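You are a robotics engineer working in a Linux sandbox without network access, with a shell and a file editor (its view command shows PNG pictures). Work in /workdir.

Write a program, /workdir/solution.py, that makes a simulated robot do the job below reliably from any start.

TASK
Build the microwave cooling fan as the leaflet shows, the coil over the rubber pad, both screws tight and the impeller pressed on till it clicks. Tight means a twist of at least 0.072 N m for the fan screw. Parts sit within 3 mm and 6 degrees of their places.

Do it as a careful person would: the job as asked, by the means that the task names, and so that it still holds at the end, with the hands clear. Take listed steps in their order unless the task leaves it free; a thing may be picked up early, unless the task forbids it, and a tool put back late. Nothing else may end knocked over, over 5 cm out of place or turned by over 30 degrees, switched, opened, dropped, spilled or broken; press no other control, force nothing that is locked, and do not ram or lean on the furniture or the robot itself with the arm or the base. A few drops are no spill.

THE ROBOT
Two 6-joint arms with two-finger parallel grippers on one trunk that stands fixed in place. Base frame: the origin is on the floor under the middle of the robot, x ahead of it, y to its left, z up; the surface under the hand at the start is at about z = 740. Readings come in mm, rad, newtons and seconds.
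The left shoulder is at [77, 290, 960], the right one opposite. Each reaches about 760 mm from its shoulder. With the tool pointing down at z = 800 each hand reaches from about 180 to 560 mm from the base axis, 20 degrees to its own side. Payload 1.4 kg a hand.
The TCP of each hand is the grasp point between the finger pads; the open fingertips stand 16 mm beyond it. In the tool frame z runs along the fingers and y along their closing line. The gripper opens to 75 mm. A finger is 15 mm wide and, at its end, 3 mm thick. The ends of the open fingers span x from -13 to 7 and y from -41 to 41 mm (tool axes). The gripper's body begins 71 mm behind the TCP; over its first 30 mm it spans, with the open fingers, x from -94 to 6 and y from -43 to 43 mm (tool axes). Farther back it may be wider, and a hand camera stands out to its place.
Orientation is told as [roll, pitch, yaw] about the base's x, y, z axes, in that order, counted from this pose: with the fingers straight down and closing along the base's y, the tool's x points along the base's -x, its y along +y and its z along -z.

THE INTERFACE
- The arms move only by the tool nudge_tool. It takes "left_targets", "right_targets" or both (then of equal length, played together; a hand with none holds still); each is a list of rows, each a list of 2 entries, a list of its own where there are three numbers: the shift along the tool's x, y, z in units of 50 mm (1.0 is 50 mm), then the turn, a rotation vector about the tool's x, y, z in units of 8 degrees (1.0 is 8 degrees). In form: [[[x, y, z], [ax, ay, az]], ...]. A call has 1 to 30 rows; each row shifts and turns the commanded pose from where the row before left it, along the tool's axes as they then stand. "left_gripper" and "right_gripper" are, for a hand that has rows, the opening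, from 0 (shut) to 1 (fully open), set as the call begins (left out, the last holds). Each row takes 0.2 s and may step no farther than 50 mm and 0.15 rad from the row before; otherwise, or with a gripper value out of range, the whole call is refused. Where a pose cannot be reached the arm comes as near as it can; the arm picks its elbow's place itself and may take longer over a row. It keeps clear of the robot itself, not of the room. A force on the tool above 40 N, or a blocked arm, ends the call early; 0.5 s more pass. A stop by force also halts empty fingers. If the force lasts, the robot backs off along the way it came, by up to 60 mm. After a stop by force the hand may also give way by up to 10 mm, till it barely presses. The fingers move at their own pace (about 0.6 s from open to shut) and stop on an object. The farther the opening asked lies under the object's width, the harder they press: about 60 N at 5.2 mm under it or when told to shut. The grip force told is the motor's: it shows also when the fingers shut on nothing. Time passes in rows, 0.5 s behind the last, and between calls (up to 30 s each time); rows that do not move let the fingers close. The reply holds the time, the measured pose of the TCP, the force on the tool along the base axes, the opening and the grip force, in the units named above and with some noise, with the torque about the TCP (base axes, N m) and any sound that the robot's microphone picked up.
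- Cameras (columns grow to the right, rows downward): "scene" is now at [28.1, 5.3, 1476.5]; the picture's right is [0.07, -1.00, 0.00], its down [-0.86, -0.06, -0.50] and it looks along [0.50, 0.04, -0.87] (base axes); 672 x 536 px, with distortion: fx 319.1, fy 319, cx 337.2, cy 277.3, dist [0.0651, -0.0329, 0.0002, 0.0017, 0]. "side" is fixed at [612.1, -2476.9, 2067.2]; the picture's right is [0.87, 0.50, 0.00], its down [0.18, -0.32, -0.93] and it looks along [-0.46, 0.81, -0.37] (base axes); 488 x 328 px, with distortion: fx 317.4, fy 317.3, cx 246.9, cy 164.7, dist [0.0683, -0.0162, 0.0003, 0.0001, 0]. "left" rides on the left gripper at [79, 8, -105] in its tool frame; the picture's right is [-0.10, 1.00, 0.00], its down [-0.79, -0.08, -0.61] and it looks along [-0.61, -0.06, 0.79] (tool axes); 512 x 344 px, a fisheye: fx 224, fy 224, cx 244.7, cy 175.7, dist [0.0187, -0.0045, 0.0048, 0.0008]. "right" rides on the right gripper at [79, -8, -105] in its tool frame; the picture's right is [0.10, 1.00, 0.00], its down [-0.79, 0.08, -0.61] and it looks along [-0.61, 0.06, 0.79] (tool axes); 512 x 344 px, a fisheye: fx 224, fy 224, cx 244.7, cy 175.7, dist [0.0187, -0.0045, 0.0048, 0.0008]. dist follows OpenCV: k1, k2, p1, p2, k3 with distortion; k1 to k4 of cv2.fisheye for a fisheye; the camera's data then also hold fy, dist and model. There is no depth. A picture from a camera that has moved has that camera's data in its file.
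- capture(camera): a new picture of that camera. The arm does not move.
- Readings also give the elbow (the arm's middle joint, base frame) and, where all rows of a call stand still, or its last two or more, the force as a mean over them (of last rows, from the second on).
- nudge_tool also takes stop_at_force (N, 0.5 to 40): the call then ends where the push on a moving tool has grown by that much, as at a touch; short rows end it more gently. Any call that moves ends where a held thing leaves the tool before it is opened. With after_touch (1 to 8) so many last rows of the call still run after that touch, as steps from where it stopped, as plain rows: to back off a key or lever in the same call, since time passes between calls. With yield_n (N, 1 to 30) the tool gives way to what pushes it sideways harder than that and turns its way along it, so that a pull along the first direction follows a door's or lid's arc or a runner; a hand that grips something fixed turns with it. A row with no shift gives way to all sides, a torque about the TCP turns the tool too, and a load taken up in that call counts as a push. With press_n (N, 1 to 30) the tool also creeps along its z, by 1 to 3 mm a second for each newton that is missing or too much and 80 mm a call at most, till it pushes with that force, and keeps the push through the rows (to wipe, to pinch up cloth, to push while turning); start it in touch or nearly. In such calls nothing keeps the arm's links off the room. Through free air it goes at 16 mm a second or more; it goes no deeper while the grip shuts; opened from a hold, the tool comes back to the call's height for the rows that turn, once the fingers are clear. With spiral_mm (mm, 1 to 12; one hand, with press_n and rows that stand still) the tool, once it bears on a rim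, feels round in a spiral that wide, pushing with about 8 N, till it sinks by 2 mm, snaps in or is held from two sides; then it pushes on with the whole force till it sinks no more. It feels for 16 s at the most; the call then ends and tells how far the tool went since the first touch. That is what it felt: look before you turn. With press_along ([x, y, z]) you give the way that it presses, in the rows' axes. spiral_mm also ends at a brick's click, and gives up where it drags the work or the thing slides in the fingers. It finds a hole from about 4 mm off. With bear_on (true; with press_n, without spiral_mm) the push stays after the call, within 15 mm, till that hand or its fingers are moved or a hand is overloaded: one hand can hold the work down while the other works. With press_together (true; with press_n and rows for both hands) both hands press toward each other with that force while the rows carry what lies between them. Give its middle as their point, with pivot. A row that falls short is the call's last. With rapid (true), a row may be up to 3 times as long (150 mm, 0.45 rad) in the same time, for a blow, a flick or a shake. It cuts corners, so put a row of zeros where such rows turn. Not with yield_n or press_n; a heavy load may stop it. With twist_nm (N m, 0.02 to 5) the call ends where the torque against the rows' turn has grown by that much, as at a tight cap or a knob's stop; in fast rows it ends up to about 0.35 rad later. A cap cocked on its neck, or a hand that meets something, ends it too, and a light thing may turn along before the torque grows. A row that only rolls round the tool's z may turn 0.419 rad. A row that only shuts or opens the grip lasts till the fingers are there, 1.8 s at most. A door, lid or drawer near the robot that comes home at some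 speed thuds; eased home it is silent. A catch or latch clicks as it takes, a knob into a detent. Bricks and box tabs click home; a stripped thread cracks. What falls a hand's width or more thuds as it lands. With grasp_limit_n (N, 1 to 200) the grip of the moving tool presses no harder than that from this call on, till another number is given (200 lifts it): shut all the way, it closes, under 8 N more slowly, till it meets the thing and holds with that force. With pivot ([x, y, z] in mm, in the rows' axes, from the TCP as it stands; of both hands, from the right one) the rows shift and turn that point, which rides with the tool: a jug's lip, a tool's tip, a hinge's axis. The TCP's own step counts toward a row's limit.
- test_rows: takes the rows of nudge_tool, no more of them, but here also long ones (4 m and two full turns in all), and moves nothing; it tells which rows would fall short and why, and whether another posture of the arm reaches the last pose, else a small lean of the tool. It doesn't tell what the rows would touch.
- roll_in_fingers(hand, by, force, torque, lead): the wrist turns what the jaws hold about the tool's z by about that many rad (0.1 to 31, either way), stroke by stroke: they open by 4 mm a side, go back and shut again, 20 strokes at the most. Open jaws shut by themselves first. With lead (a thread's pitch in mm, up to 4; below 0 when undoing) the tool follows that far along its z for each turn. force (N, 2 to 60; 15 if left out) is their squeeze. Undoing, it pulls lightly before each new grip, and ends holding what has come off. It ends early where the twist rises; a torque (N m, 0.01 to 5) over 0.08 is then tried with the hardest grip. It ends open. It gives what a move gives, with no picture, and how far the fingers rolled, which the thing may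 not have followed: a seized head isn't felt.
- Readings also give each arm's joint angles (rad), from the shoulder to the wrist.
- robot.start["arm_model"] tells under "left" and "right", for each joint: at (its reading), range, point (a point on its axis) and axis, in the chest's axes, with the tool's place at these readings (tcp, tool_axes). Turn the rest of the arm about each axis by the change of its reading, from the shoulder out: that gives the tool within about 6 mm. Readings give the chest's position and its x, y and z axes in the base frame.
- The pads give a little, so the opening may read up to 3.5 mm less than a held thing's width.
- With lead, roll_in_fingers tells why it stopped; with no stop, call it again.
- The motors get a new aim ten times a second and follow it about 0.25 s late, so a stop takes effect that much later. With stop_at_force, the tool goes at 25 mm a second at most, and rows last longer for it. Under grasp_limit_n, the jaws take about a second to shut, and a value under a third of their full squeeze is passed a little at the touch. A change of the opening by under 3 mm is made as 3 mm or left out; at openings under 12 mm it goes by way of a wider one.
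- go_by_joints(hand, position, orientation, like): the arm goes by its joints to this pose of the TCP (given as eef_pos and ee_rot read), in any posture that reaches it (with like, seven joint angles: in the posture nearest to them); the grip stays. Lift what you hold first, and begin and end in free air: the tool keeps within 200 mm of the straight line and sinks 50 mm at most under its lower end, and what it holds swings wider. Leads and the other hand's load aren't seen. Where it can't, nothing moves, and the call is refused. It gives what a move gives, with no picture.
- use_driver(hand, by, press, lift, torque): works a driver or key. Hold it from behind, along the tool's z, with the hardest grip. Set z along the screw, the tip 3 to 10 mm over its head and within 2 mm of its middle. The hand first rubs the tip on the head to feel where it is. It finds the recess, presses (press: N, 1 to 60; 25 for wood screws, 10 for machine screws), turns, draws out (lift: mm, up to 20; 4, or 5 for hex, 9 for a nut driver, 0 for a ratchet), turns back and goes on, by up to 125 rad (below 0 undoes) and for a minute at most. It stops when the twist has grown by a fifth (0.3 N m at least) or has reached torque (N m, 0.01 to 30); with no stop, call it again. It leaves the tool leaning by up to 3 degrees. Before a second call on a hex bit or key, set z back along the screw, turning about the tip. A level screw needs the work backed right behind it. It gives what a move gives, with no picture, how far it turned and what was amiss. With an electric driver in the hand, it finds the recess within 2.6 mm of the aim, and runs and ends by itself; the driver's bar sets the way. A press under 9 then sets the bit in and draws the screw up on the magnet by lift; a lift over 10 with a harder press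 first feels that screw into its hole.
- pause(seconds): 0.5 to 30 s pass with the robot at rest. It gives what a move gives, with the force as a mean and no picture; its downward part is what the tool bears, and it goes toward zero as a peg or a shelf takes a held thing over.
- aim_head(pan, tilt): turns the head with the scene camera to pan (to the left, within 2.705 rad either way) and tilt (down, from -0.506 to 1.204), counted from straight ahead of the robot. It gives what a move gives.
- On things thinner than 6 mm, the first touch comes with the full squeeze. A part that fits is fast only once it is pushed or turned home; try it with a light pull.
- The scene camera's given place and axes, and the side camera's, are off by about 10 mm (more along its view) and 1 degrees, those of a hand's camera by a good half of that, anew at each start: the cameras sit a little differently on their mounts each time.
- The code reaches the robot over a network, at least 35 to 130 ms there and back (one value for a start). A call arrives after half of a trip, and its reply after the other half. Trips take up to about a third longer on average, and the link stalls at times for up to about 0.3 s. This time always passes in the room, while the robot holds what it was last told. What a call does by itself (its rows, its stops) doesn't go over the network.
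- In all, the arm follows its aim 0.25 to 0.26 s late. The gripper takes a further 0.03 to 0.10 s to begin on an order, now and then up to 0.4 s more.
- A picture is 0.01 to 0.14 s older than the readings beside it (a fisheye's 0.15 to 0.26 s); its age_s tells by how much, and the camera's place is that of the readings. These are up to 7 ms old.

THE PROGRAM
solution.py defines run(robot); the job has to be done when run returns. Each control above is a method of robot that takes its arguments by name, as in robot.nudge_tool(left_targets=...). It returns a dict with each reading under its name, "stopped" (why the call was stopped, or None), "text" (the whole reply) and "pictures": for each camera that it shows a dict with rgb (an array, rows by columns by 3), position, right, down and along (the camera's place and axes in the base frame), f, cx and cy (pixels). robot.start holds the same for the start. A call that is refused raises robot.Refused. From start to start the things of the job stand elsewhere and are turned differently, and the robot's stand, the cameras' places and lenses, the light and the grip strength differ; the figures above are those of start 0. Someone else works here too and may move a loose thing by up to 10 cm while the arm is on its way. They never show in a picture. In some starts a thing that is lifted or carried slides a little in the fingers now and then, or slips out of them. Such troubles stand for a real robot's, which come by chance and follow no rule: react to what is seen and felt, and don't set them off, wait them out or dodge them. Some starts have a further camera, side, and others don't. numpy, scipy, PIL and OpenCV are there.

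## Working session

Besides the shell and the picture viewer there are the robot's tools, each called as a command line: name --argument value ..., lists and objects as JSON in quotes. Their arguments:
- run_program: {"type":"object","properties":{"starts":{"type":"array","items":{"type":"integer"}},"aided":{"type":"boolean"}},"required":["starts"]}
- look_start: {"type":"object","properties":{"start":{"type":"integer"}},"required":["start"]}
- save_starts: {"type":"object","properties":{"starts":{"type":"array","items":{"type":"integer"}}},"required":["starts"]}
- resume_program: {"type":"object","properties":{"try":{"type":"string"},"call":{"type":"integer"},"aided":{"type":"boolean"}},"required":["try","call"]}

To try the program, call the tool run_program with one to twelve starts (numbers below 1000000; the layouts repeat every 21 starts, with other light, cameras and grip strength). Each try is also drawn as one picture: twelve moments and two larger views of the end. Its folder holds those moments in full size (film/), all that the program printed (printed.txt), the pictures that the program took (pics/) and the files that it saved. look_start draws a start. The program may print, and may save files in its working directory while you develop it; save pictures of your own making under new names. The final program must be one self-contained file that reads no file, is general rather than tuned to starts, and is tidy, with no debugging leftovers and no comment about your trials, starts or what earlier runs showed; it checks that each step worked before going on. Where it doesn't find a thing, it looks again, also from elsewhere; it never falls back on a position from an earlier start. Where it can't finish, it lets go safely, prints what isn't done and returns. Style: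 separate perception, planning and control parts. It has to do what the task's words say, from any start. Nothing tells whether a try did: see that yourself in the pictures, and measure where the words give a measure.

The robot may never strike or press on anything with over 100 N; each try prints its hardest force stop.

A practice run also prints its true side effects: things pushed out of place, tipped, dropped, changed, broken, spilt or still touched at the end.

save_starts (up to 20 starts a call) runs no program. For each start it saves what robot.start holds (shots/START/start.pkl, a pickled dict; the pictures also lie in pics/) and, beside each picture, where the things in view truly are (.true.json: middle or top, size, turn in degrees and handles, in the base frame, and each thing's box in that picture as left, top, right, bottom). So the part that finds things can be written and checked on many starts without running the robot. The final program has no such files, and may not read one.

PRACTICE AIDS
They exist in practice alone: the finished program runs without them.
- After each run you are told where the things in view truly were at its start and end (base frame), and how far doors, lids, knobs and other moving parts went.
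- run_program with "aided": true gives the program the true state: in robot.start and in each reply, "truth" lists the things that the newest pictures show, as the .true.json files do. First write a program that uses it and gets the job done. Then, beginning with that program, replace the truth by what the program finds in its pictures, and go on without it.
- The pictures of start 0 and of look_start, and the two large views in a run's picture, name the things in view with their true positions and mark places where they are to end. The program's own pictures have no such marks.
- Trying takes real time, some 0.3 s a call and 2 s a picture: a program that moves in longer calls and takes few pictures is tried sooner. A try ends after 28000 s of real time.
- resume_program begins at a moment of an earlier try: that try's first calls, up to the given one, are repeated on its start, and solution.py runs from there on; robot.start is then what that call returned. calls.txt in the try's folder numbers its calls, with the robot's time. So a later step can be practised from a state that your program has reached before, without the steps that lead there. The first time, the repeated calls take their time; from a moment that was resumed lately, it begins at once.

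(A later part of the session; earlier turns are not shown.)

```bash
cd /workdir && ls && wc -l src/*.py && ls dev && ls runs 2>/dev/null | tail -12
```

```text
build.sh
c1.pkl
c2.pkl
c3.pkl
claims
dev
dims.pkl
finger.pkl
imp.pkl
lay.py
mont.py
obs.pkl
pics
runs
shots
solution.py
src
start0
store
t.py
v
   156 src/00_head.py
    98 src/10_kin.py
   131 src/20_shapes.py
    69 src/22_hand.py
   205 src/24_parts.py
   251 src/30_picture.py
   141 src/35_map.py
   104 src/40_calib.py
   295 src/45_bench.py
   357 src/50_plan.py
    69 src/55_swing.py
   305 src/60_arm.py
   127 src/70_scout.py
   208 src/80_handle.py
   128 src/85_screw.py
   139 src/90_job.py
  2783 total
calib.py
d2.py
d3.py
d4.py
d5.py
dims1.py
e1.py
e2.py
e3.py
e4.py
e5.py
e6.py
e7.py
e8.py
ed.py
fake.py
g1.py
g2.py
g3.py
g4.py
g5.py
g6.py
j2.py
jl.py
kin0.py
lib0.py
load.py
m.py
p1.py
p10.py
p11.py
p12.py
p2.py
p3.py
p4.py
p5.py
p6.py
p7.py
p8.py
p9.py
r1.py
r2.py
r3.py
r4.py
r5.py
rec.py
s1.py
sl.sh
st.py
tools.py
tr.py
truth.py
vis0.py
x0.py
xp.py
021_start5
021_start7
022_start1
023_start1
024_start210
024_start211
024_start213
024_start215
024_start218
024_start219
024_start220
024_start226
```

```bash
cd /workdir && cat src/00_head.py src/24_parts.py src/22_hand.py
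```

```text
"""Builds the microwave cooling fan from the parts scattered on the bench.

Lengths are in mm and angles in rad. A pose is a 4x4 matrix.
"""
import copy
import itertools
from dataclasses import astuple, dataclass, field, replace
from functools import cached_property, lru_cache

import cv2
import numpy as np
from scipy.optimize import least_squares
from scipy.spatial import ConvexHull
from scipy.spatial.transform import Rotation

cv2.setNumThreads(1)

TABLE_Z = 740.0
SIDES = ("left", "right")
UP = np.array([0.0, 0.0, 1.0])
HEADINGS = np.arange(24) * np.pi / 12


class Failed(Exception):
    """A step did not work; the message says what was seen or felt."""


class Slipped(Failed):
    """What the fingers held has left them."""


class Gone(Failed):
    """A thing is not where it was last seen."""

    def __init__(self, thing):
        super().__init__(f"the {thing.part.name} is not where it was")
        self.thing = thing


# ======================================================================
# Geometry
# ======================================================================

def pose(rotation=None, position=None):
    out = np.eye(4)
    if rotation is not None:
        out[:3, :3] = rotation
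    if position is not None:
        out[:3, 3] = position
    return out


def shift(x, y, z):
    return pose(position=(x, y, z))


def moved(frame, step):
    """The frame shifted by a step given in the axes of its parent."""
    return pose(position=step) @ frame


def inverse(frame):
    return np.linalg.inv(frame)


def apply(frame, points):
    """Points given in a frame, or in each of several frames, in the parent's axes."""
    points = np.asarray(points, float)
    origin = frame[..., None, :3, 3] if frame.ndim > 2 and points.ndim > 1 else frame[..., :3, 3]
    return points @ frame[..., :3, :3].swapaxes(-1, -2) + origin


def rotation(vector):
    return cv2.Rodrigues(np.asarray(vector, float))[0]


def rotation_vector(matrix):
    return Rotation.from_matrix(matrix).as_rotvec()


def from_twist(twist):
    return pose(rotation(twist[3:]), twist[:3])


def to_twist(frame):
    return np.r_[frame[:3, 3], rotation_vector(frame[:3, :3])]


def turn(axis, angle):
    """Poses turned about the x, y or z axis (0, 1, 2), one for each angle."""
    angle = np.asarray(angle, float)
    i, j = (axis + 1) % 3, (axis + 2) % 3
    out = np.tile(np.eye(4), angle.shape + (1, 1))
    out[..., i, i] = out[..., j, j] = np.cos(angle)
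    out[..., j, i] = np.sin(angle)
    out[..., i, j] = -np.sin(angle)
    return out


def planar(x, y, yaw=0.0, z=TABLE_Z):
    return shift(x, y, z) @ turn(2, yaw)


def heading(frame):
    return np.arctan2(frame[1, 0], frame[0, 0])


def lean(frame):
    return np.arccos(np.clip(frame[2, 2], -1, 1))


def unit(vectors):
    return vectors / np.maximum(norm(vectors)[..., None], 1e-12)


def norm(vectors):
    return np.linalg.norm(vectors, axis=-1)


def wrap(angle, period=2 * np.pi):
    return (angle + period / 2) % period - period / 2


def blend(start, end, share):
    turned = rotation_vector(start[:3, :3].T @ end[:3, :3])
    return pose(start[:3, :3] @ rotation(turned * share),
                start[:3, 3] + share * (end[:3, 3] - start[:3, 3]))


def along_ray(frame, eye, rise):
    """The frame moved along the line of sight from the eye, so that it rises by this much."""
    way = frame[:3, 3] - eye
    return moved(frame, way * rise / way[2])


def spread(shifts, turns, about=np.eye(4)):
    """The covariance of a twist, from standard deviations along and about the axes of a frame in the thing."""
    axes, point = about[:3, :3], about[:3, 3]
    carry = np.block([[axes, np.cross(point, axes.T).T], [np.zeros((3, 3)), axes]])
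    return carry @ np.diag(np.r_[np.broadcast_to(shifts, 3), np.broadcast_to(turns, 3)] ** 2) @ carry.T


def lattice(spacing, *extents):
    """All points of a grid that reaches this far either way along each axis."""
    axes = [np.arange(-(e // spacing), e // spacing + 1) * spacing for e in extents]
    return np.stack(np.meshgrid(*axes, indexing="ij"), -1).reshape(-1, len(extents)).astype(float)


TOOL_DOWN = pose(np.diag([-1.0, 1.0, -1.0]))


def tool_pose(position, yaw=0.0, pitch=0.0):
    """A tool pointing down. Yaw 0 has the camera on the -x side; a negative pitch lowers it."""
    return shift(*position) @ turn(2, yaw) @ turn(1, pitch) @ TOOL_DOWN



POST_X = 22.5
MOTOR_Y = -2.7
POST_TOP = 72.0
PLATE_TOP = 12.0
SHANK = 13.0
SCREW_HEAD = 4.6


def base_shape():
    shape = Shape(spacing=4.0).block(list(itertools.product((-69.2, 69.2), (-56.8, 56.8), (0, PLATE_TOP))))
    shape.rectangle((-69.2, 69.2), (-56.8, 56.8), PLATE_TOP, rounding=3)
    shape.rectangle((-35.3, 35.3), (-50.9, -38.6), PLATE_TOP)
    shape.box((-11.7, 11.7), (24.7, 40.0), (PLATE_TOP, 33.3))
    for x in (-POST_X, POST_X):
        shape.cylinder(x, MOTOR_Y, (PLATE_TOP, POST_TOP), 3.95, hole=1.9)
    return shape


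def ring_shape(radius, hole):
    return Shape(1.5).cylinder(0, 0, (0.5, 9.75), radius, hole)


def bridge_shape(hole):
    shape = Shape().block(list(itertools.product((-29.5, 29.5), (-9, 9), (0, 8))))
    for z in (0, 8):
        shape.rectangle((-30.5, 30.5), (-9, 9), z, rounding=5.2)
        for quarter, (x, y) in enumerate(((1, 1), (-1, 1), (-1, -1), (1, -1))):
            shape.circle(25.3 * x, 3.8 * y, z, 5.2, arc=(quarter * np.pi / 2, (quarter + 1) * np.pi / 2))
    return shape.circle(-POST_X, 0, 8, hole).circle(POST_X, 0, 8, hole)


def rotor_shape():
    shape = Shape().circle(0, 0, 81.5, 2.2)
    for zs, radius in (((0, 13), 3), ((13, 21), 6.3), ((21, 41), 13.4), ((41, 48.5), 6.25), ((48.5, 80.6), 3.05)):
        shape.cylinder(0, 0, zs, radius)
    return shape


def stator_shape():
    shape = Shape(2.5).box((-29.5, 29.5), (-20.5, 18.3), (0, 20), rounding=1).circle(0, 0, 20, 14.6)
    for side in (-1, 1):
        shape.circle(side * POST_X, 0, 20, 4.4)
        shape.box(sorted((side * 19.2, side * 29.5)), (18.3, 42.3), (2, 18))
        shape.box(sorted((side * 16.8, side * 19.2)), (19.3, 48.8), (-4.8, 24.8))
        shape.line((side * 6.3, 25, 24.3), (side * 6.3, 42, 24.3))
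    return shape.block(list(itertools.product((-16.8, 16.8), (21.3, 46.8), (-3, 24))))


def screw_shape():
    return Shape(1.2).cylinder(0, 0, (0, SHANK), 2.2).cylinder(0, 0, (SHANK, SHANK + SCREW_HEAD), 4.3)


def impeller_shape():
    shape = Shape(3.0).cylinder(0, 0, (0, 26), 11.3)
    radii, angles, heights = np.array([(11.3, -0.61, 3.3), (29.4, -0.51, 3.3), (48.1, -0.40, 3.3), (52.2, -0.16, 6.6),
                                       (52.2, 0.21, 11.8), (48.4, 0.45, 15.1), (29.4, 0.40, 15.1), (11.3, 0.35, 15.1)]).T
    for blade in np.arange(5) * 0.4 * np.pi:
        outline = np.c_[radii * np.cos(angles + blade), radii * np.sin(angles + blade), heights]
        shape.line(*outline).block(np.vstack([outline - 1.5 * UP, outline - 2.0 * UP]))
    return shape


@dataclass(frozen=True)
class Grip:
    """Where the pads meet a part. The closing line is its x or y axis (0, 1), or any way across a round part.

    To merely bring the part nearer, the line may be askew by the swivel: the part turns as the fingers shut.
    """

    point: tuple
    width: float
    axis: int = None
    cost: float = 0.0
    swivel: float = 0.0


@dataclass(frozen=True)
class Colour:
    """Ranges of brightness, redness and blueness, counted from the bare table's."""

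    brightness: tuple = (-9, 9)
    redness: tuple = (-9, 9)
    blueness: tuple = (-9, 9)


BARE = Colour((-0.45, 0.3), (-0.05, 0.06), (-0.07, 0.055))
STEEL = Colour((-0.5, 9), (-0.18, 0), (0.12, 0.32))
IRON = Colour((-1.4, 0), (-0.18, 0.02), (0.08, 0.35))
GREY = Colour((-1.6, 9), (-0.16, 0.04), (0.04, 0.3))
CREAM = Colour((0.1, 9), (-0.16, 0), (0.05, 0.19))
BLACK = Colour((-9, -0.95), (-0.2, 0.15), (-0.1, 0.4))
BLUE = Colour(blueness=(0.33, 9))
RED = Colour(redness=(0.33, 9), blueness=(-0.15, 9))
WOOD = Colour((-0.8, 0.4), (0.08, 0.3), (-0.45, -0.1))
YELLOW = Colour(blueness=(-9, -0.3))


@dataclass(frozen=True)
class Patch:
    """A part's colour as seen from above, at which height it shows, and over which range of the part's y."""

    colour: Colour
    height: float
    ys: tuple = (-99, 99)


@dataclass(eq=False)
class Part:
    """A kind of part. Its origin is the middle of its underside, where it meets its guide."""

    name: str
    shape: Shape
    patches: tuple
    grips: tuple = ()
    period: float = 0.0
    mass: float = 0.01
    soft: bool = False
    rest: np.ndarray = field(default_factory=lambda: np.eye(4))

    @property
    def keyed(self):
        """Whether it has to be turned the right way to fit."""
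        return self.period >= np.pi


BRIDGE_GRIPS = (Grip((0, 0, 4), 18, axis=1, swivel=0.6), Grip((0, 0, 4), 61, axis=0, cost=0.5))
RING_GRIPS = (Grip((0, 0, 5), 14),)

BASE = Part("base", base_shape(), (Patch(STEEL, PLATE_TOP),), period=2 * np.pi)
GROMMET = Part("grommet", ring_shape(8.9, 4.4), (Patch(BLACK, 6),), (Grip((0, 0, 5), 18),), soft=True)
SPACER = Part("spacer", ring_shape(6.8, 4.55), (Patch(YELLOW, 6),), RING_GRIPS)
COLLAR = Part("collar", ring_shape(6.9, 3.5), (Patch(RED, 6),), RING_GRIPS)
FLAT_BRIDGE = Part("flat bridge", bridge_shape(4.5).circle(0, 0, 8, 5.6).circle(0, 0, 8, 3.4), (Patch(STEEL, 7),),
                   BRIDGE_GRIPS, np.pi, 0.03)
BLUE_BRIDGE = Part("blue bridge", bridge_shape(2.9).cylinder(0, 0, (8, 12), 7.8, hole=3.2), (Patch(BLUE, 7),),
                   BRIDGE_GRIPS, np.pi, 0.03)
ROTOR = Part("rotor", rotor_shape(), (Patch(GREY, 28), Patch(GREY, 37)), (Grip((0, 0, 60), 6),), mass=0.08)
STATOR = Part("stator", stator_shape(), (Patch(IRON, 20, (-21, 18)), Patch(YELLOW, 27, (23, 45))),
              (Grip((0, 7, 11), 59, axis=0), Grip((0, 13.2, 11), 67.3, axis=1, cost=2.0)), 2 * np.pi, 0.3,
              rest=shift(0, 0, 2.8) @ turn(0, 0.135))
SCREW = Part("screw", screw_shape(), (Patch(GREY, 4),), (Grip((0, 0, 15.3), 8.6, swivel=1.5),),
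             rest=shift(0, 0, 3.6) @ turn(1, 1.38) @ shift(0, 0, -9))
IMPELLER = Part("impeller", impeller_shape(), (Patch(CREAM, 10),), (Grip((0, 0, 23), 22.6),), 0.4 * np.pi, 0.03)


@dataclass(frozen=True)
class Slot:
    """A part's place: what guides it in, its x on the base, its height where it meets the guide and when home."""

    part: Part
    guide: Part
    x: float
    entry: float
    seat: float

    @property
    def frame(self):
        return shift(self.x, MOTOR_Y, self.seat)


def on_both_posts(part, guide, entry, seat):
    return [Slot(part, guide, x, entry, seat) for x in (-POST_X, POST_X)]


SHAFT_TOP = 98.5
BRIDGE_TOP = 76.0
SCREW_HOME = 62.0
LEAFLET = [
    *on_both_posts(GROMMET, BASE, POST_TOP, 12),
    Slot(FLAT_BRIDGE, BASE, 0, POST_TOP, 22),
    *on_both_posts(SPACER, BASE, POST_TOP, 30),
    Slot(ROTOR, FLAT_BRIDGE, 0, 30, 17),
    Slot(STATOR, BASE, 0, POST_TOP, 39),
    *on_both_posts(SPACER, BASE, POST_TOP, 58),
    Slot(BLUE_BRIDGE, ROTOR, 0, SHAFT_TOP, 68),
    *on_both_posts(SCREW, BLUE_BRIDGE, BRIDGE_TOP, 66),
    Slot(COLLAR, ROTOR, 0, SHAFT_TOP, 80),
    Slot(IMPELLER, ROTOR, 0, SHAFT_TOP, 90),
]


@dataclass(eq=False)
class Thing:
    """One part, where it is thought to be."""

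    part: Part
    frame: np.ndarray

    @property
    def middle(self):
        return apply(self.frame, self.part.shape.ball[0])

    @property
    def radius(self):
        return self.part.shape.ball[1]

    @property
    def upright(self):
        """A frame in the thing, at its middle, with the axes of the room."""
        return pose(self.frame[:3, :3].T, self.part.shape.ball[0])

    def swung(self, angles):
        """Twists of the thing about the vertical through its middle."""
        return self.upright @ turn(2, angles) @ inverse(self.upright)

class Hand:
    """The gripper in the tool's frame."""

    TIP = 16.0
    FRONT = 6.5
    BACK = -4.2
    SKIN = 1.0
    PAD = np.array([0.0, 0.0, 12.0])
    FULL_OPENING = 75.0
    # Up the finger: z, its thickness, the x of its back edge and how far its inner face recedes.
    PROFILE = np.array([[TIP, 2.65, BACK, 0.0], [4.0, 4.75, -15.5, 0.0], [-12.0, 7.55, -30.0, 0.9],
                        [-29.0, 14.6, -45.2, 1.9], [-50.0, 23.2, -64.0, 3.0], [-58.0, 24.5, -72.0, 3.0]])
    CASING = [((-94, 7), (-45, 45), (-101, -70)), ((-78, -10), (-34, 34), (-235, -101)), ((-76, 7), (-45, 45), (-70, -57)),
              ((55, 102), (-31, 31), (-142, -90)), ((-10, 75), (-22, 22), (-150, -122))]
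    CORNERS = np.array([corner for extent in CASING for corner in itertools.product(*extent)], float)

    @classmethod
    def finger(cls, opening, side, levels):
        """Corners of one finger, four at each of the chosen levels of the profile."""
        return np.array([[(x, side * (opening / 2 + y), z) for x, y in
                          ((cls.FRONT, gap), (cls.FRONT, thick), (back, thick), (back, gap))]
                         for z, thick, back, gap in cls.PROFILE[levels]])

    @classmethod
    @lru_cache(maxsize=64)
    def shape(cls, opening):
        shape = Shape()
        for side in (-1, 1):
            corners = cls.finger(opening, side, slice(None))
            shape.block(corners[:3].reshape(-1, 3)).block(corners[2:].reshape(-1, 3))
            shape.line(corners[0, 0], *corners[:5, 1])
            if opening > 30:
                shape.line(corners[0, 0], *corners[:4, 3])
        wide = max(45, opening / 2 + 25)
        shape.block(list(itertools.product((-94, 7), (-wide, wide), (-72, -57))))
        shape.block(list(itertools.product((-12, 7), (-opening / 2 - 1, opening / 2 + 1), (-57, -45))))
        for extent in cls.CASING[:2]:
            shape.block(list(itertools.product(*extent)))
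        return shape

    @classmethod
    @lru_cache(maxsize=64)
    def finger_points(cls, opening):
        """Points all over the fingers, densest at their ends."""
        points = []
        for side in (-1, 1):
            corners = cls.finger(opening, side, slice(None))
            for z in np.r_[16:-12:-4, -12:-60:-7.5]:
                ring = np.apply_along_axis(lambda c: np.interp(-z, -cls.PROFILE[:, 0], c), 0, corners)
                spacing = 4 + (cls.TIP - z) / 14
                points += [ring, *(between(a, b, spacing) for a, b in zip(ring, np.roll(ring, 1, 0)))]
        return np.vstack(points)

    @classmethod
    @lru_cache(maxsize=1)
    def casing_points(cls):
        points = []
        for extent in cls.CASING:
            grid = np.meshgrid(*(np.linspace(a, b, 2 + int((b - a) / 16)) for a, b in extent), indexing="ij")
            grid = np.stack(grid, -1).reshape(-1, 3)
            points.append(grid[(grid[..., None] == extent).any((1, 2))])
        return np.vstack(points)

    @classmethod
    def lowest(cls, tools, opening):
        """The height of the lowest corner of the fingertips."""
        corners = np.vstack([cls.finger(opening, side, [0])[0] for side in (-1, 1)]) + (0, 0, cls.SKIN)
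        return apply(tools, corners)[..., 2].min(-1)
```

```bash
cd /workdir && cat src/80_handle.py src/85_screw.py src/90_job.py
```

```text
# ======================================================================
# Control: handling the parts
# ======================================================================

SOFT_SQUEEZE = 10.0
GAP = 5.0


def hover(crew, grasp):
    """Brings the fingers over a thing. Returns whether it lies as planned for."""
    arm, thing, planned = grasp.arm, grasp.thing, grasp.thing.frame
    crew.approach(arm, raised(arm.calibration, grasp.tool, PICK_HOVER), grasp.opening)
    if not crew.bench.follow(thing, arm.photograph(), (9, 24)):
        raise Gone(thing)
    change = to_twist(inverse(planned) @ thing.frame)
    return norm(change[3:]) < 0.2 and norm(change[:3]) < 13


def drag(grasp, goal):
    """Sets the shut fingers down behind a thing, and pulls it along the table to the goal."""
    arm, thing, tip = grasp.arm, grasp.thing, Hand.TIP * UP
    pull = (goal - thing.frame)[:3, 3] * (1, 1, 0)
    arm.land(arm.hover_for(grasp.tool, 14), tolerance=5)
    arm.dip(tip, apply(grasp.tool, tip)[2], 6.0)
    arm.ease()
    arm.glide(moved(arm.tool, pull), speed=40, free=False)
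    thing.frame = moved(thing.frame, 0.9 * pull)
    arm.ease()
    arm.rise(PICK_HOVER)


def pick(bench, grasp):
    """Takes up the thing under the fingers."""
    arm, thing = grasp.arm, grasp.thing
    for attempt in range(3):
        in_hand = close_in(bench, grasp)
        error = apply(in_hand, grasp.grip.point) - apply(grasp.in_hand, grasp.grip.point)
        say('   ', now(), 'in hand error', error) #DBG
        if norm(error * (1, 0.6, 0.6)) < 2.0 + 0.8 * attempt:
            break
        arm.rise(16)
    else:
        raise Failed(f"the fingers do not come down round the {thing.part.name}")
    arm.grip(0, grasp_limit_n=SOFT_SQUEEZE if thing.part.soft else 200)
    load = Load(thing.part, grasp.grip, in_hand)
    say('   ', now(), 'closed %.1f %.1f N'%(arm.opening, arm.squeeze), load.in_hand[:3,3]) #DBG
    if not load.least_opening < arm.opening < grasp.grip.width + 1.5 + 12 * bool(grasp.askew):
        raise Failed(f"the fingers did not get hold of the {thing.part.name}")
    bench.remove(thing)
    arm.take(load)
    arm.rise(PICK_HOVER - 6)
    say('   ', now(), 'lifted %.1f %.1f N'%(arm.opening, arm.squeeze), screws(arm.robot, 752)) #DBG
    if thing.part is SCREW:
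        load.settle_screw(arm.photograph())


def close_in(bench, grasp):
    """Brings the open fingers down round a thing. Returns its pose in the tool's frame."""
    arm, thing = grasp.arm, grasp.thing
    arm.land(arm.hover_for(grasp.tool, GAP * grasp.on_table))
    bench.follow(thing, arm.photograph())
    if arm.trim(grasp.tool, Hand.PAD, 1.0, level=not grasp.on_table) > 4 or not grasp.on_table:
        return inverse(arm.tool) @ thing.frame
    arm.dip(Hand.PAD, apply(grasp.tool, Hand.PAD)[2], 9.0)
    picture = arm.photograph()
    above = arm.lowest - Hand.lowest(grasp.tool, arm.opening)
    say('   ', now(), 'contact above %.1f'%above) #DBG
    if abs(above) < 4:
        thing.frame = along_ray(thing.frame, picture.camera[:3, 3], above)
    bench.follow(thing, picture)
    return inverse(arm.tool) @ thing.frame


def set_down(crew, arm, frame):
    """Puts the load on the table in this pose."""
    load = arm.load
    crew.approach(arm, moved(frame @ inverse(load.in_hand), PLACE_HOVER * UP))
    load.resight(arm.photograph())
    arm.glide(moved(frame @ inverse(load.in_hand), 1.0 * UP), speed=60, press=6.0)
    thing = load.at(arm.tool)
    thing.frame = moved(frame, (thing.frame - frame)[:3, 3] * (1, 1, 0))
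    arm.ease()
    arm.release(arm.opening + 18)
    crew.bench.loose.append(thing)
    arm.rise(PICK_HOVER)


class Fitting:
    """Brings the load of an arm onto its guide, and down to its seat."""

    PRESS = 13.0

    def __init__(self, crew, arm, slot, goal):
        self.crew, self.bench, self.arm, self.slot, self.load = crew, crew.bench, arm, slot, arm.load
        self.base = self.bench.base.frame
        self.turned = (inverse(self.base) @ goal)[:3, :3]
        self.sunk = 2.0 if slot.part is SCREW else 3.5
        self.clicked = False

    def tool_for(self, point):
        """The hand's pose that has the part's origin at this point of the base's frame."""
        return self.base @ pose(self.turned, point) @ inverse(self.load.in_hand)

    @property
    def place(self):
        """The part's pose in the base's frame."""
        return inverse(self.base) @ self.arm.tool @ self.load.in_hand

    @property
    def depth(self):
        return self.slot.entry - self.place[2, 3]

    def look(self):
        picture = self.arm.photograph()
        self.load.resight(picture)
        held = self.load.at(picture.tool)
        self.base = self.bench.sight_base(picture, held)
        if self.base is None:
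            raise Gone(self.bench.base)
        for thing in self.bench.built:
            if thing.part is self.slot.guide:
                self.bench.sight_built(picture, self.base, thing, held)
        say('   ', now(), 'look: off entry', self.place[:3,3]-self.bench.entry(self.slot), 'turn', (rotation_vector(self.place[:3,:3]@self.turned.T)*1e3).round(), 'open %.1f'%self.arm.opening, screws(self.arm.robot)) #DBG
        return picture

    def come_over(self):
        """Brings the part over the assembly."""
        self.crew.approach(self.arm, self.tool_for(self.bench.entry(self.slot) * (1, 1, 0) + (self.bench.top + PLACE_HOVER) * UP))
        self.look()

    def touch_down(self):
        """Lowers the part onto its guide as exactly as may be, and rubs it about if it does not sink."""
        arm, entry = self.arm, self.bench.entry(self.slot)
        over = [self.tool_for(entry * (1, 1, 0) + (self.place[2, 3] - 10) * UP)] * bool(self.depth < -32)
        arm.land(*over, arm.hover_for(self.tool_for(entry), GAP), speed=60)
        self.look()
        goal, origin = self.tool_for(self.bench.entry(self.slot)), self.load.in_hand[:3, 3]
        miss = arm.trim(goal, origin, 0.35, span=POST_X * self.slot.part.keyed)
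        arm.dip(origin, apply(goal, origin)[2], self.PRESS)
        say('   ', now(), 'trim miss %.2f dip depth %.1f'%(miss, self.depth), self.place[:3,3]-self.bench.entry(self.slot)) #DBG
        if self.depth < self.sunk:
            arm.rub()
            say('   ', now(), 'rub depth %.1f'%self.depth, self.place[:3,3]-self.bench.entry(self.slot)) #DBG

    def engage(self):
        """Feels for the guide, again and again till the part sinks onto it."""
        arm, slot, load = self.arm, self.slot, self.load
        for attempt in range(7):
            self.touch_down()
            picture = self.look()
            if self.depth > self.sunk and norm((self.place[:3, 3] - self.bench.entry(slot))[:2]) < 3.2:
                return
            if slot.part is IMPELLER and self.press_home():
                return
            if abs(self.depth) < self.sunk:
                touching = along_ray(load.at(arm.tool).frame, picture.camera[:3, 3], 0.7 * self.depth)
                load.in_hand = inverse(arm.tool) @ touching
            arm.rise(13 + max(self.depth, 0))
        raise Failed(f"the {slot.part.name} does not go onto the {slot.guide.name}")

    def press_home(self):
        """Pushes ever harder. Returns whether the part has clicked."""
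        arm = self.arm
        arm.heard = ""
        for force in (8, 13, 18, 23, 28, 33):
            arm.push(force)
            say('   ', now(), 'push', force, self.place[:3,3]-self.slot.frame[:3,3], (rotation_vector(self.place[:3,:3]@self.turned.T)*1e3).round(), arm.reply[arm.side+'_ft_force']) #DBG
            if "click" in arm.heard:
                break
        arm.ease(5)
        self.clicked = "click" in arm.heard
        return self.clicked

    def seat(self):
        """Slides the part down its guide, shaking it free where it sticks. Returns whether it is home."""
        arm, slot = self.arm, self.slot
        if slot.part is IMPELLER:
            return self.clicked or self.press_home()
        if slot.part is SCREW:
            return True
        arm.glide(self.tool_for(slot.frame[:3, 3] + UP), speed=50, press=7.0)
        for attempt in range(4):
            say('   ', now(), 'seat', self.place[:3,3]-slot.frame[:3,3], arm.reply[arm.side+'_ft_force']) #DBG
            if self.place[2, 3] < slot.seat + (1.0 if slot.part is BLUE_BRIDGE else 4.0):
                return True
            arm.rub()
            arm.push(6.0 + 3 * attempt)
        arm.ease()
        self.look()
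        return self.place[2, 3] < slot.seat + 3.5

    def let_go(self):
        arm = self.arm
        self.look() #DBG
        arm.ease()
        self.bench.built.append(Thing(self.slot.part, self.slot.frame @ pose(self.turned if self.slot.part is IMPELLER else None)))
        arm.release(self.load.grip.width + RELEASE_ROOM)
        arm.rise(max(TABLE_Z + self.bench.top + 12 - arm.lowest, 25))

    def run(self):
        self.come_over()
        self.engage()
        if not self.seat():
            raise Failed(f"the {self.slot.part.name} does not go home")
        self.let_go()
        self.crew.confirm_last_built([self.arm.photograph()])


class Screwing:
    """Turns a standing screw down with the fingers, till the wrist feels that it is tight."""

    WIDE = 22.0
    LIGHT_GRIP = 6.4
    MOST_TURN = 80.0
    # Twists (N m): the first sign of the seat, and what is aimed at to be safely over the leaflet's 0.072.
    SEATING = 0.04
    TIGHT = 0.13

    def __init__(self, crew, screw):
        self.crew, self.bench, self.screw = crew, crew.bench, screw
        self.swing = plan_screwing(crew.arms, crew.bench, screw)
        if self.swing is None:
            raise Failed("no hand can turn the screw where it stands")
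        self.arm, self.stance = self.swing.arm, self.swing.joints
        self.foot = apply(self.bench.base.frame, np.r_[screw.frame[:2, 3], BRIDGE_TOP])
        self.touching = -np.inf
        self.idle_moments = []
        say(now(), 'SWING', self.arm.side, self.swing.rolls[[0,-1]], np.array(self.swing.info)) #DBG

    @property
    def path(self):
        return wrist_path(self.arm, self.stance, self.foot, self.swing.rolls)

    @property
    def twist(self):
        """The twist on the fingers, beyond what the wrist's friction shows in free strokes."""
        return self.arm.moment - np.mean(self.idle_moments)

    def look(self):
        """Finds the screw's axis and follows its height."""
        picture = self.arm.photograph()
        base = self.bench.sight_base(picture)
        if base is None:
            raise Gone(self.bench.base)
        self.foot = apply(base, np.r_[self.screw.frame[:2, 3], BRIDGE_TOP])
        self.bench.sight_screw(picture, base, self.screw)

    def come_round(self):
        """Brings the open fingers down round the head, and feels what it takes to turn the wrist there."""
        arm, tool = self.arm, self.arm.calibration.tool(self.swing.joints)
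        self.crew.approach(arm, raised(arm.calibration, tool, 36), self.WIDE)
        self.look()
        tool = moved(tool, self.foot - apply(tool, SCREW_PAD))
        tool = moved(tool, (self.foot[2] + 5.0 - Hand.lowest(tool, SCREW_OPENING)) * UP)
        arm.land(raised(arm.calibration, tool, 12), tool, speed=60)
        self.stance = arm.joints
        self.look()
        self.wind_back(lower=False)
        for stretch in np.array_split(self.path[1:], 3):
            arm.sweep(stretch)
            self.idle_moments.append(arm.moment)
        say('    idle', self.idle_moments) #DBG

    def wind_back(self, lower=True):
        """Opens the fingers and brings them to the start of a stroke, round the head and close over the bridge."""
        arm, path = self.arm, self.path
        arm.sweep(path[:max(np.searchsorted(path[:, 5], arm.joints[5] - 0.04), 1)][::-1], SCREW_OPENING)
        self.stance = arm.joints
        arm.trim(arm.calibration.tool(self.path[0]), SCREW_PAD, 1.8, span=3.0, tries=2, level=True)
        above = arm.lowest - self.foot[2]
        if lower and above > min(self.touching, 1.5) + 0.9:
            arm.dip(SCREW_PAD, apply(arm.tool, SCREW_PAD)[2] - above, 8.0, SCREW_OPENING - 3.1)
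            arm.ease()
            self.stance, self.touching = arm.joints, arm.lowest - self.foot[2]
        self.back = np.r_[(apply(arm.tool, SCREW_PAD) - self.foot)[:2], above, arm.lowest - self.foot[2]] #DBG

    def stroke(self, starting):
        """A quick stroke with a light grip, pressing while the thread takes. Returns whether the screw ran freely."""
        arm = self.arm
        self.wind_back(lower=not starting)
        arm.sweep(self.path[1:], self.LIGHT_GRIP, 6.0 * starting)
        say('   ', now(), 't%.0f'%arm.reply['t'], 'back', self.back.round(1), 'end', (apply(arm.tool, SCREW_PAD) - self.foot)[:2].round(1), 'held %.1f %.0fN'%(arm.opening,arm.squeeze), 'low %.1f'%(arm.lowest-self.foot[2]), 'twist %.3f'%self.twist, screws(arm.robot)) #DBG
        if arm.opening < self.LIGHT_GRIP + 0.5:
            raise Slipped("the fingers have missed the screw's head")
        closing = unit(arm.tool[:3, 1] * (1, 1, 0))
        self.foot = self.foot + 0.3 * closing * ((apply(arm.tool, SCREW_PAD) - self.foot) @ closing)
        free = self.twist < self.SEATING
        if free:
            self.idle_moments.append(arm.moment)
        return free

    def tighten(self):
        """A stroke in short steps with the hardest grip. Returns whether the twist has grown enough."""
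        arm, twists = self.arm, []
        self.wind_back()
        arm.grip(0)
        stance, axis, roll = arm.joints, apply(arm.tool, SCREW_PAD), arm.joints[5] + 0.08
        while roll < self.swing.rolls[-1] + 0.05:
            arm.sweep(wrist_path(arm, stance, axis, [roll]))
            twists.append(self.twist)
            say('     tighten', now(), self.back.round(1) if len(twists)==1 else '', 'roll %.2f twist %.3f held %.1f %.0fN'%(arm.joints[5]-stance[5], self.twist, arm.opening, arm.squeeze), screws(arm.robot)) #DBG
            if sum(twists[-2:]) > 2 * self.TIGHT or sum(twists[-5:]) > 4 * self.TIGHT:
                return True
            roll += 0.25 if twists[-1] < self.SEATING else 0.12 if twists[-1] < 0.1 else 0.05
        return False

    def turn_home(self):
        free_strokes, slips = 0, 0
        for count in range(int(self.MOST_TURN / np.ptp(self.swing.rolls))):
            try:
                free_strokes += 1
                if not self.stroke(starting=count < 4) or free_strokes > 6:
                    free_strokes = 0
                    if self.tighten():
                        return
            except Slipped:
                slips, free_strokes = slips + 1, 6
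                say('    SLIP', now()) #DBG
                if slips > 3:
                    raise
                self.arm.ease()
                self.arm.release(SCREW_OPENING)
                self.look()
        raise Failed("the screw does not get tight")

    def run(self):
        self.come_round()
        self.turn_home()
        self.arm.ease()
        self.arm.release(self.WIDE - 4)
        self.arm.rise(42)
        self.look()
        if self.screw.frame[2, 3] > SCREW_HOME + 2.5:
            raise Failed("the screw is tight before its head is down")


# ======================================================================
# The job
# ======================================================================

ATTEMPTS = 6


def survey(crew):
    crew.wake()
    crew.glance()
    crew.tour()


def gather(crew):
    for _ in range(6):
        transfer = plan_gathering(crew.arms, crew.bench)
        if transfer is None:
            return
        say(now(), 'PLAN drag', transfer.grasp.thing.part.name, transfer.grasp.arm.side, 'cost %.1f'%transfer.cost, transfer.grasp.thing.middle, 'tilt %.2f'%(np.pi-lean(transfer.grasp.tool))) #DBG
        if hover(crew, transfer.grasp):
            drag(transfer.grasp, transfer.goal)


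def fetch(crew, slot):
    """Gets a part for this slot into a hand. Returns the arm and the pose in which the part is to end."""
    bench = crew.bench
    for _ in range(8):
        if not any(thing.part is slot.part for thing in bench.loose):
            crew.seek(slot.part)
        transfer = plan_fetch(crew.arms, bench, slot)
        if transfer is None:
            raise Failed(f"no {slot.part.name} lies within reach")
        grasp = transfer.grasp
        say(now(), 'PLAN', slot.part.name, grasp.arm.side, 'relay '+grasp.thing.part.name if transfer.relay else '', 'cost %.1f'%transfer.cost, grasp.thing.middle, 'tilt %.2f %.2f'%(np.pi-lean(grasp.tool), np.pi-lean(transfer.goal@inverse(grasp.in_hand))), 'J6 %.1f'%grasp.arm.calibration.joints(transfer.goal@inverse(grasp.in_hand))[0][5], 'grip', grasp.grip and grasp.grip.width) #DBG
        if not hover(crew, grasp):
            continue
        if grasp.grip is None:
            drag(grasp, transfer.goal)
            continue
        pick(bench, grasp)
        if not transfer.relay:
            return grasp.arm, transfer.goal
        set_down(crew, grasp.arm, transfer.goal)
    raise Failed(f"the {slot.part.name} could not be taken up")


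def fill(crew, slot):
    if len(crew.bench.built) == LEAFLET.index(slot):
        arm, goal = fetch(crew, slot)
        Fitting(crew, arm, slot, goal).run()


def tighten(crew, slot):
    Screwing(crew, crew.bench.built[LEAFLET.index(slot)]).run()


def list_steps():
    """The leaflet's steps with their wording. The screws are tightened once both stand in their holes."""
    steps = [(f"fit the {slot.part.name}", fill, slot) for slot in LEAFLET]
    screws = [slot for slot in LEAFLET if slot.part is SCREW]
    after = LEAFLET.index(screws[-1]) + 1
    return steps[:after] + [("tighten a screw", tighten, slot) for slot in screws] + steps[after:]


def get_clear(crew):
    """Lifts the working hand, with its load, off whatever it is at."""
    arm = crew.working
    arm.ease()
    if arm.load is None:
        arm.release(arm.opening + RELEASE_ROOM)
    points = Hand.finger_points(round(arm.opening)) if arm.load is None else arm.load.points
    points = apply(arm.tool, points)
    below = max(crew.bench.relief().widened(12.0)[BENCH.cells(points)].max(), TABLE_Z)
    arm.rise(np.clip(below + 20 - points[:, 2].min(), 15, 130), speed=60)


def recover(crew, trouble):
    """After a mishap: gets the hand clear and empty, and finds again what is no longer where it was."""
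    arm, bench, lost = crew.working, crew.bench, None
    if arm:
        if arm.load and (isinstance(trouble, Slipped) or arm.opening < arm.load.least_opening):
            lost = arm.load.at(arm.tool)
            arm.release(lost.part.grips[0].width + RELEASE_ROOM)
        arm.mishaps.append(arm.joints)
        get_clear(crew)
    if isinstance(trouble, Gone) and trouble.thing is bench.base:
        crew.seek_base()
    elif isinstance(trouble, Gone):
        lost = trouble.thing
        bench.remove(lost)
    for arm in crew.arms:
        if arm.load:
            set_down(crew, arm, plan_parking(arm, bench))
    if lost:
        crew.seek(lost.part, lost.middle)


def persist(crew, step, *arguments):
    """Does a step, starting it anew after each mishap."""
    trouble = None
    for _ in range(ATTEMPTS):
        try:
            if trouble:
                recover(crew, trouble)
            return step(crew, *arguments)
        except Failed as failure:
            print(f"Trouble: {failure}.")
            say(now(), 'TROUBLE', failure); report(crew.arms[0].robot) #DBG
            trouble = failure
    raise trouble


def stand_down(crew):
    """Puts down whatever is still held, and brings the hands to the robot's sides."""
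    try:
        if crew.working:
            get_clear(crew)
        for arm in crew.arms:
            if arm.load:
                set_down(crew, arm, plan_parking(arm, crew.bench))
        crew.withdraw()
    except Failed as failure:
        print(f"The hands could not be withdrawn: {failure}.")


def run(robot):
    crew, steps = Crew(robot), list_steps()
    try:
        survey(crew)
        persist(crew, gather)
        while steps:
            persist(crew, *steps[0][1:])
            steps.pop(0)
        print("The fan is built.")
    except Failed as failure:
        print(f"Given up, as {failure}. Not done: {'; '.join(wording for wording, *_ in steps)}.")
    stand_down(crew)
```

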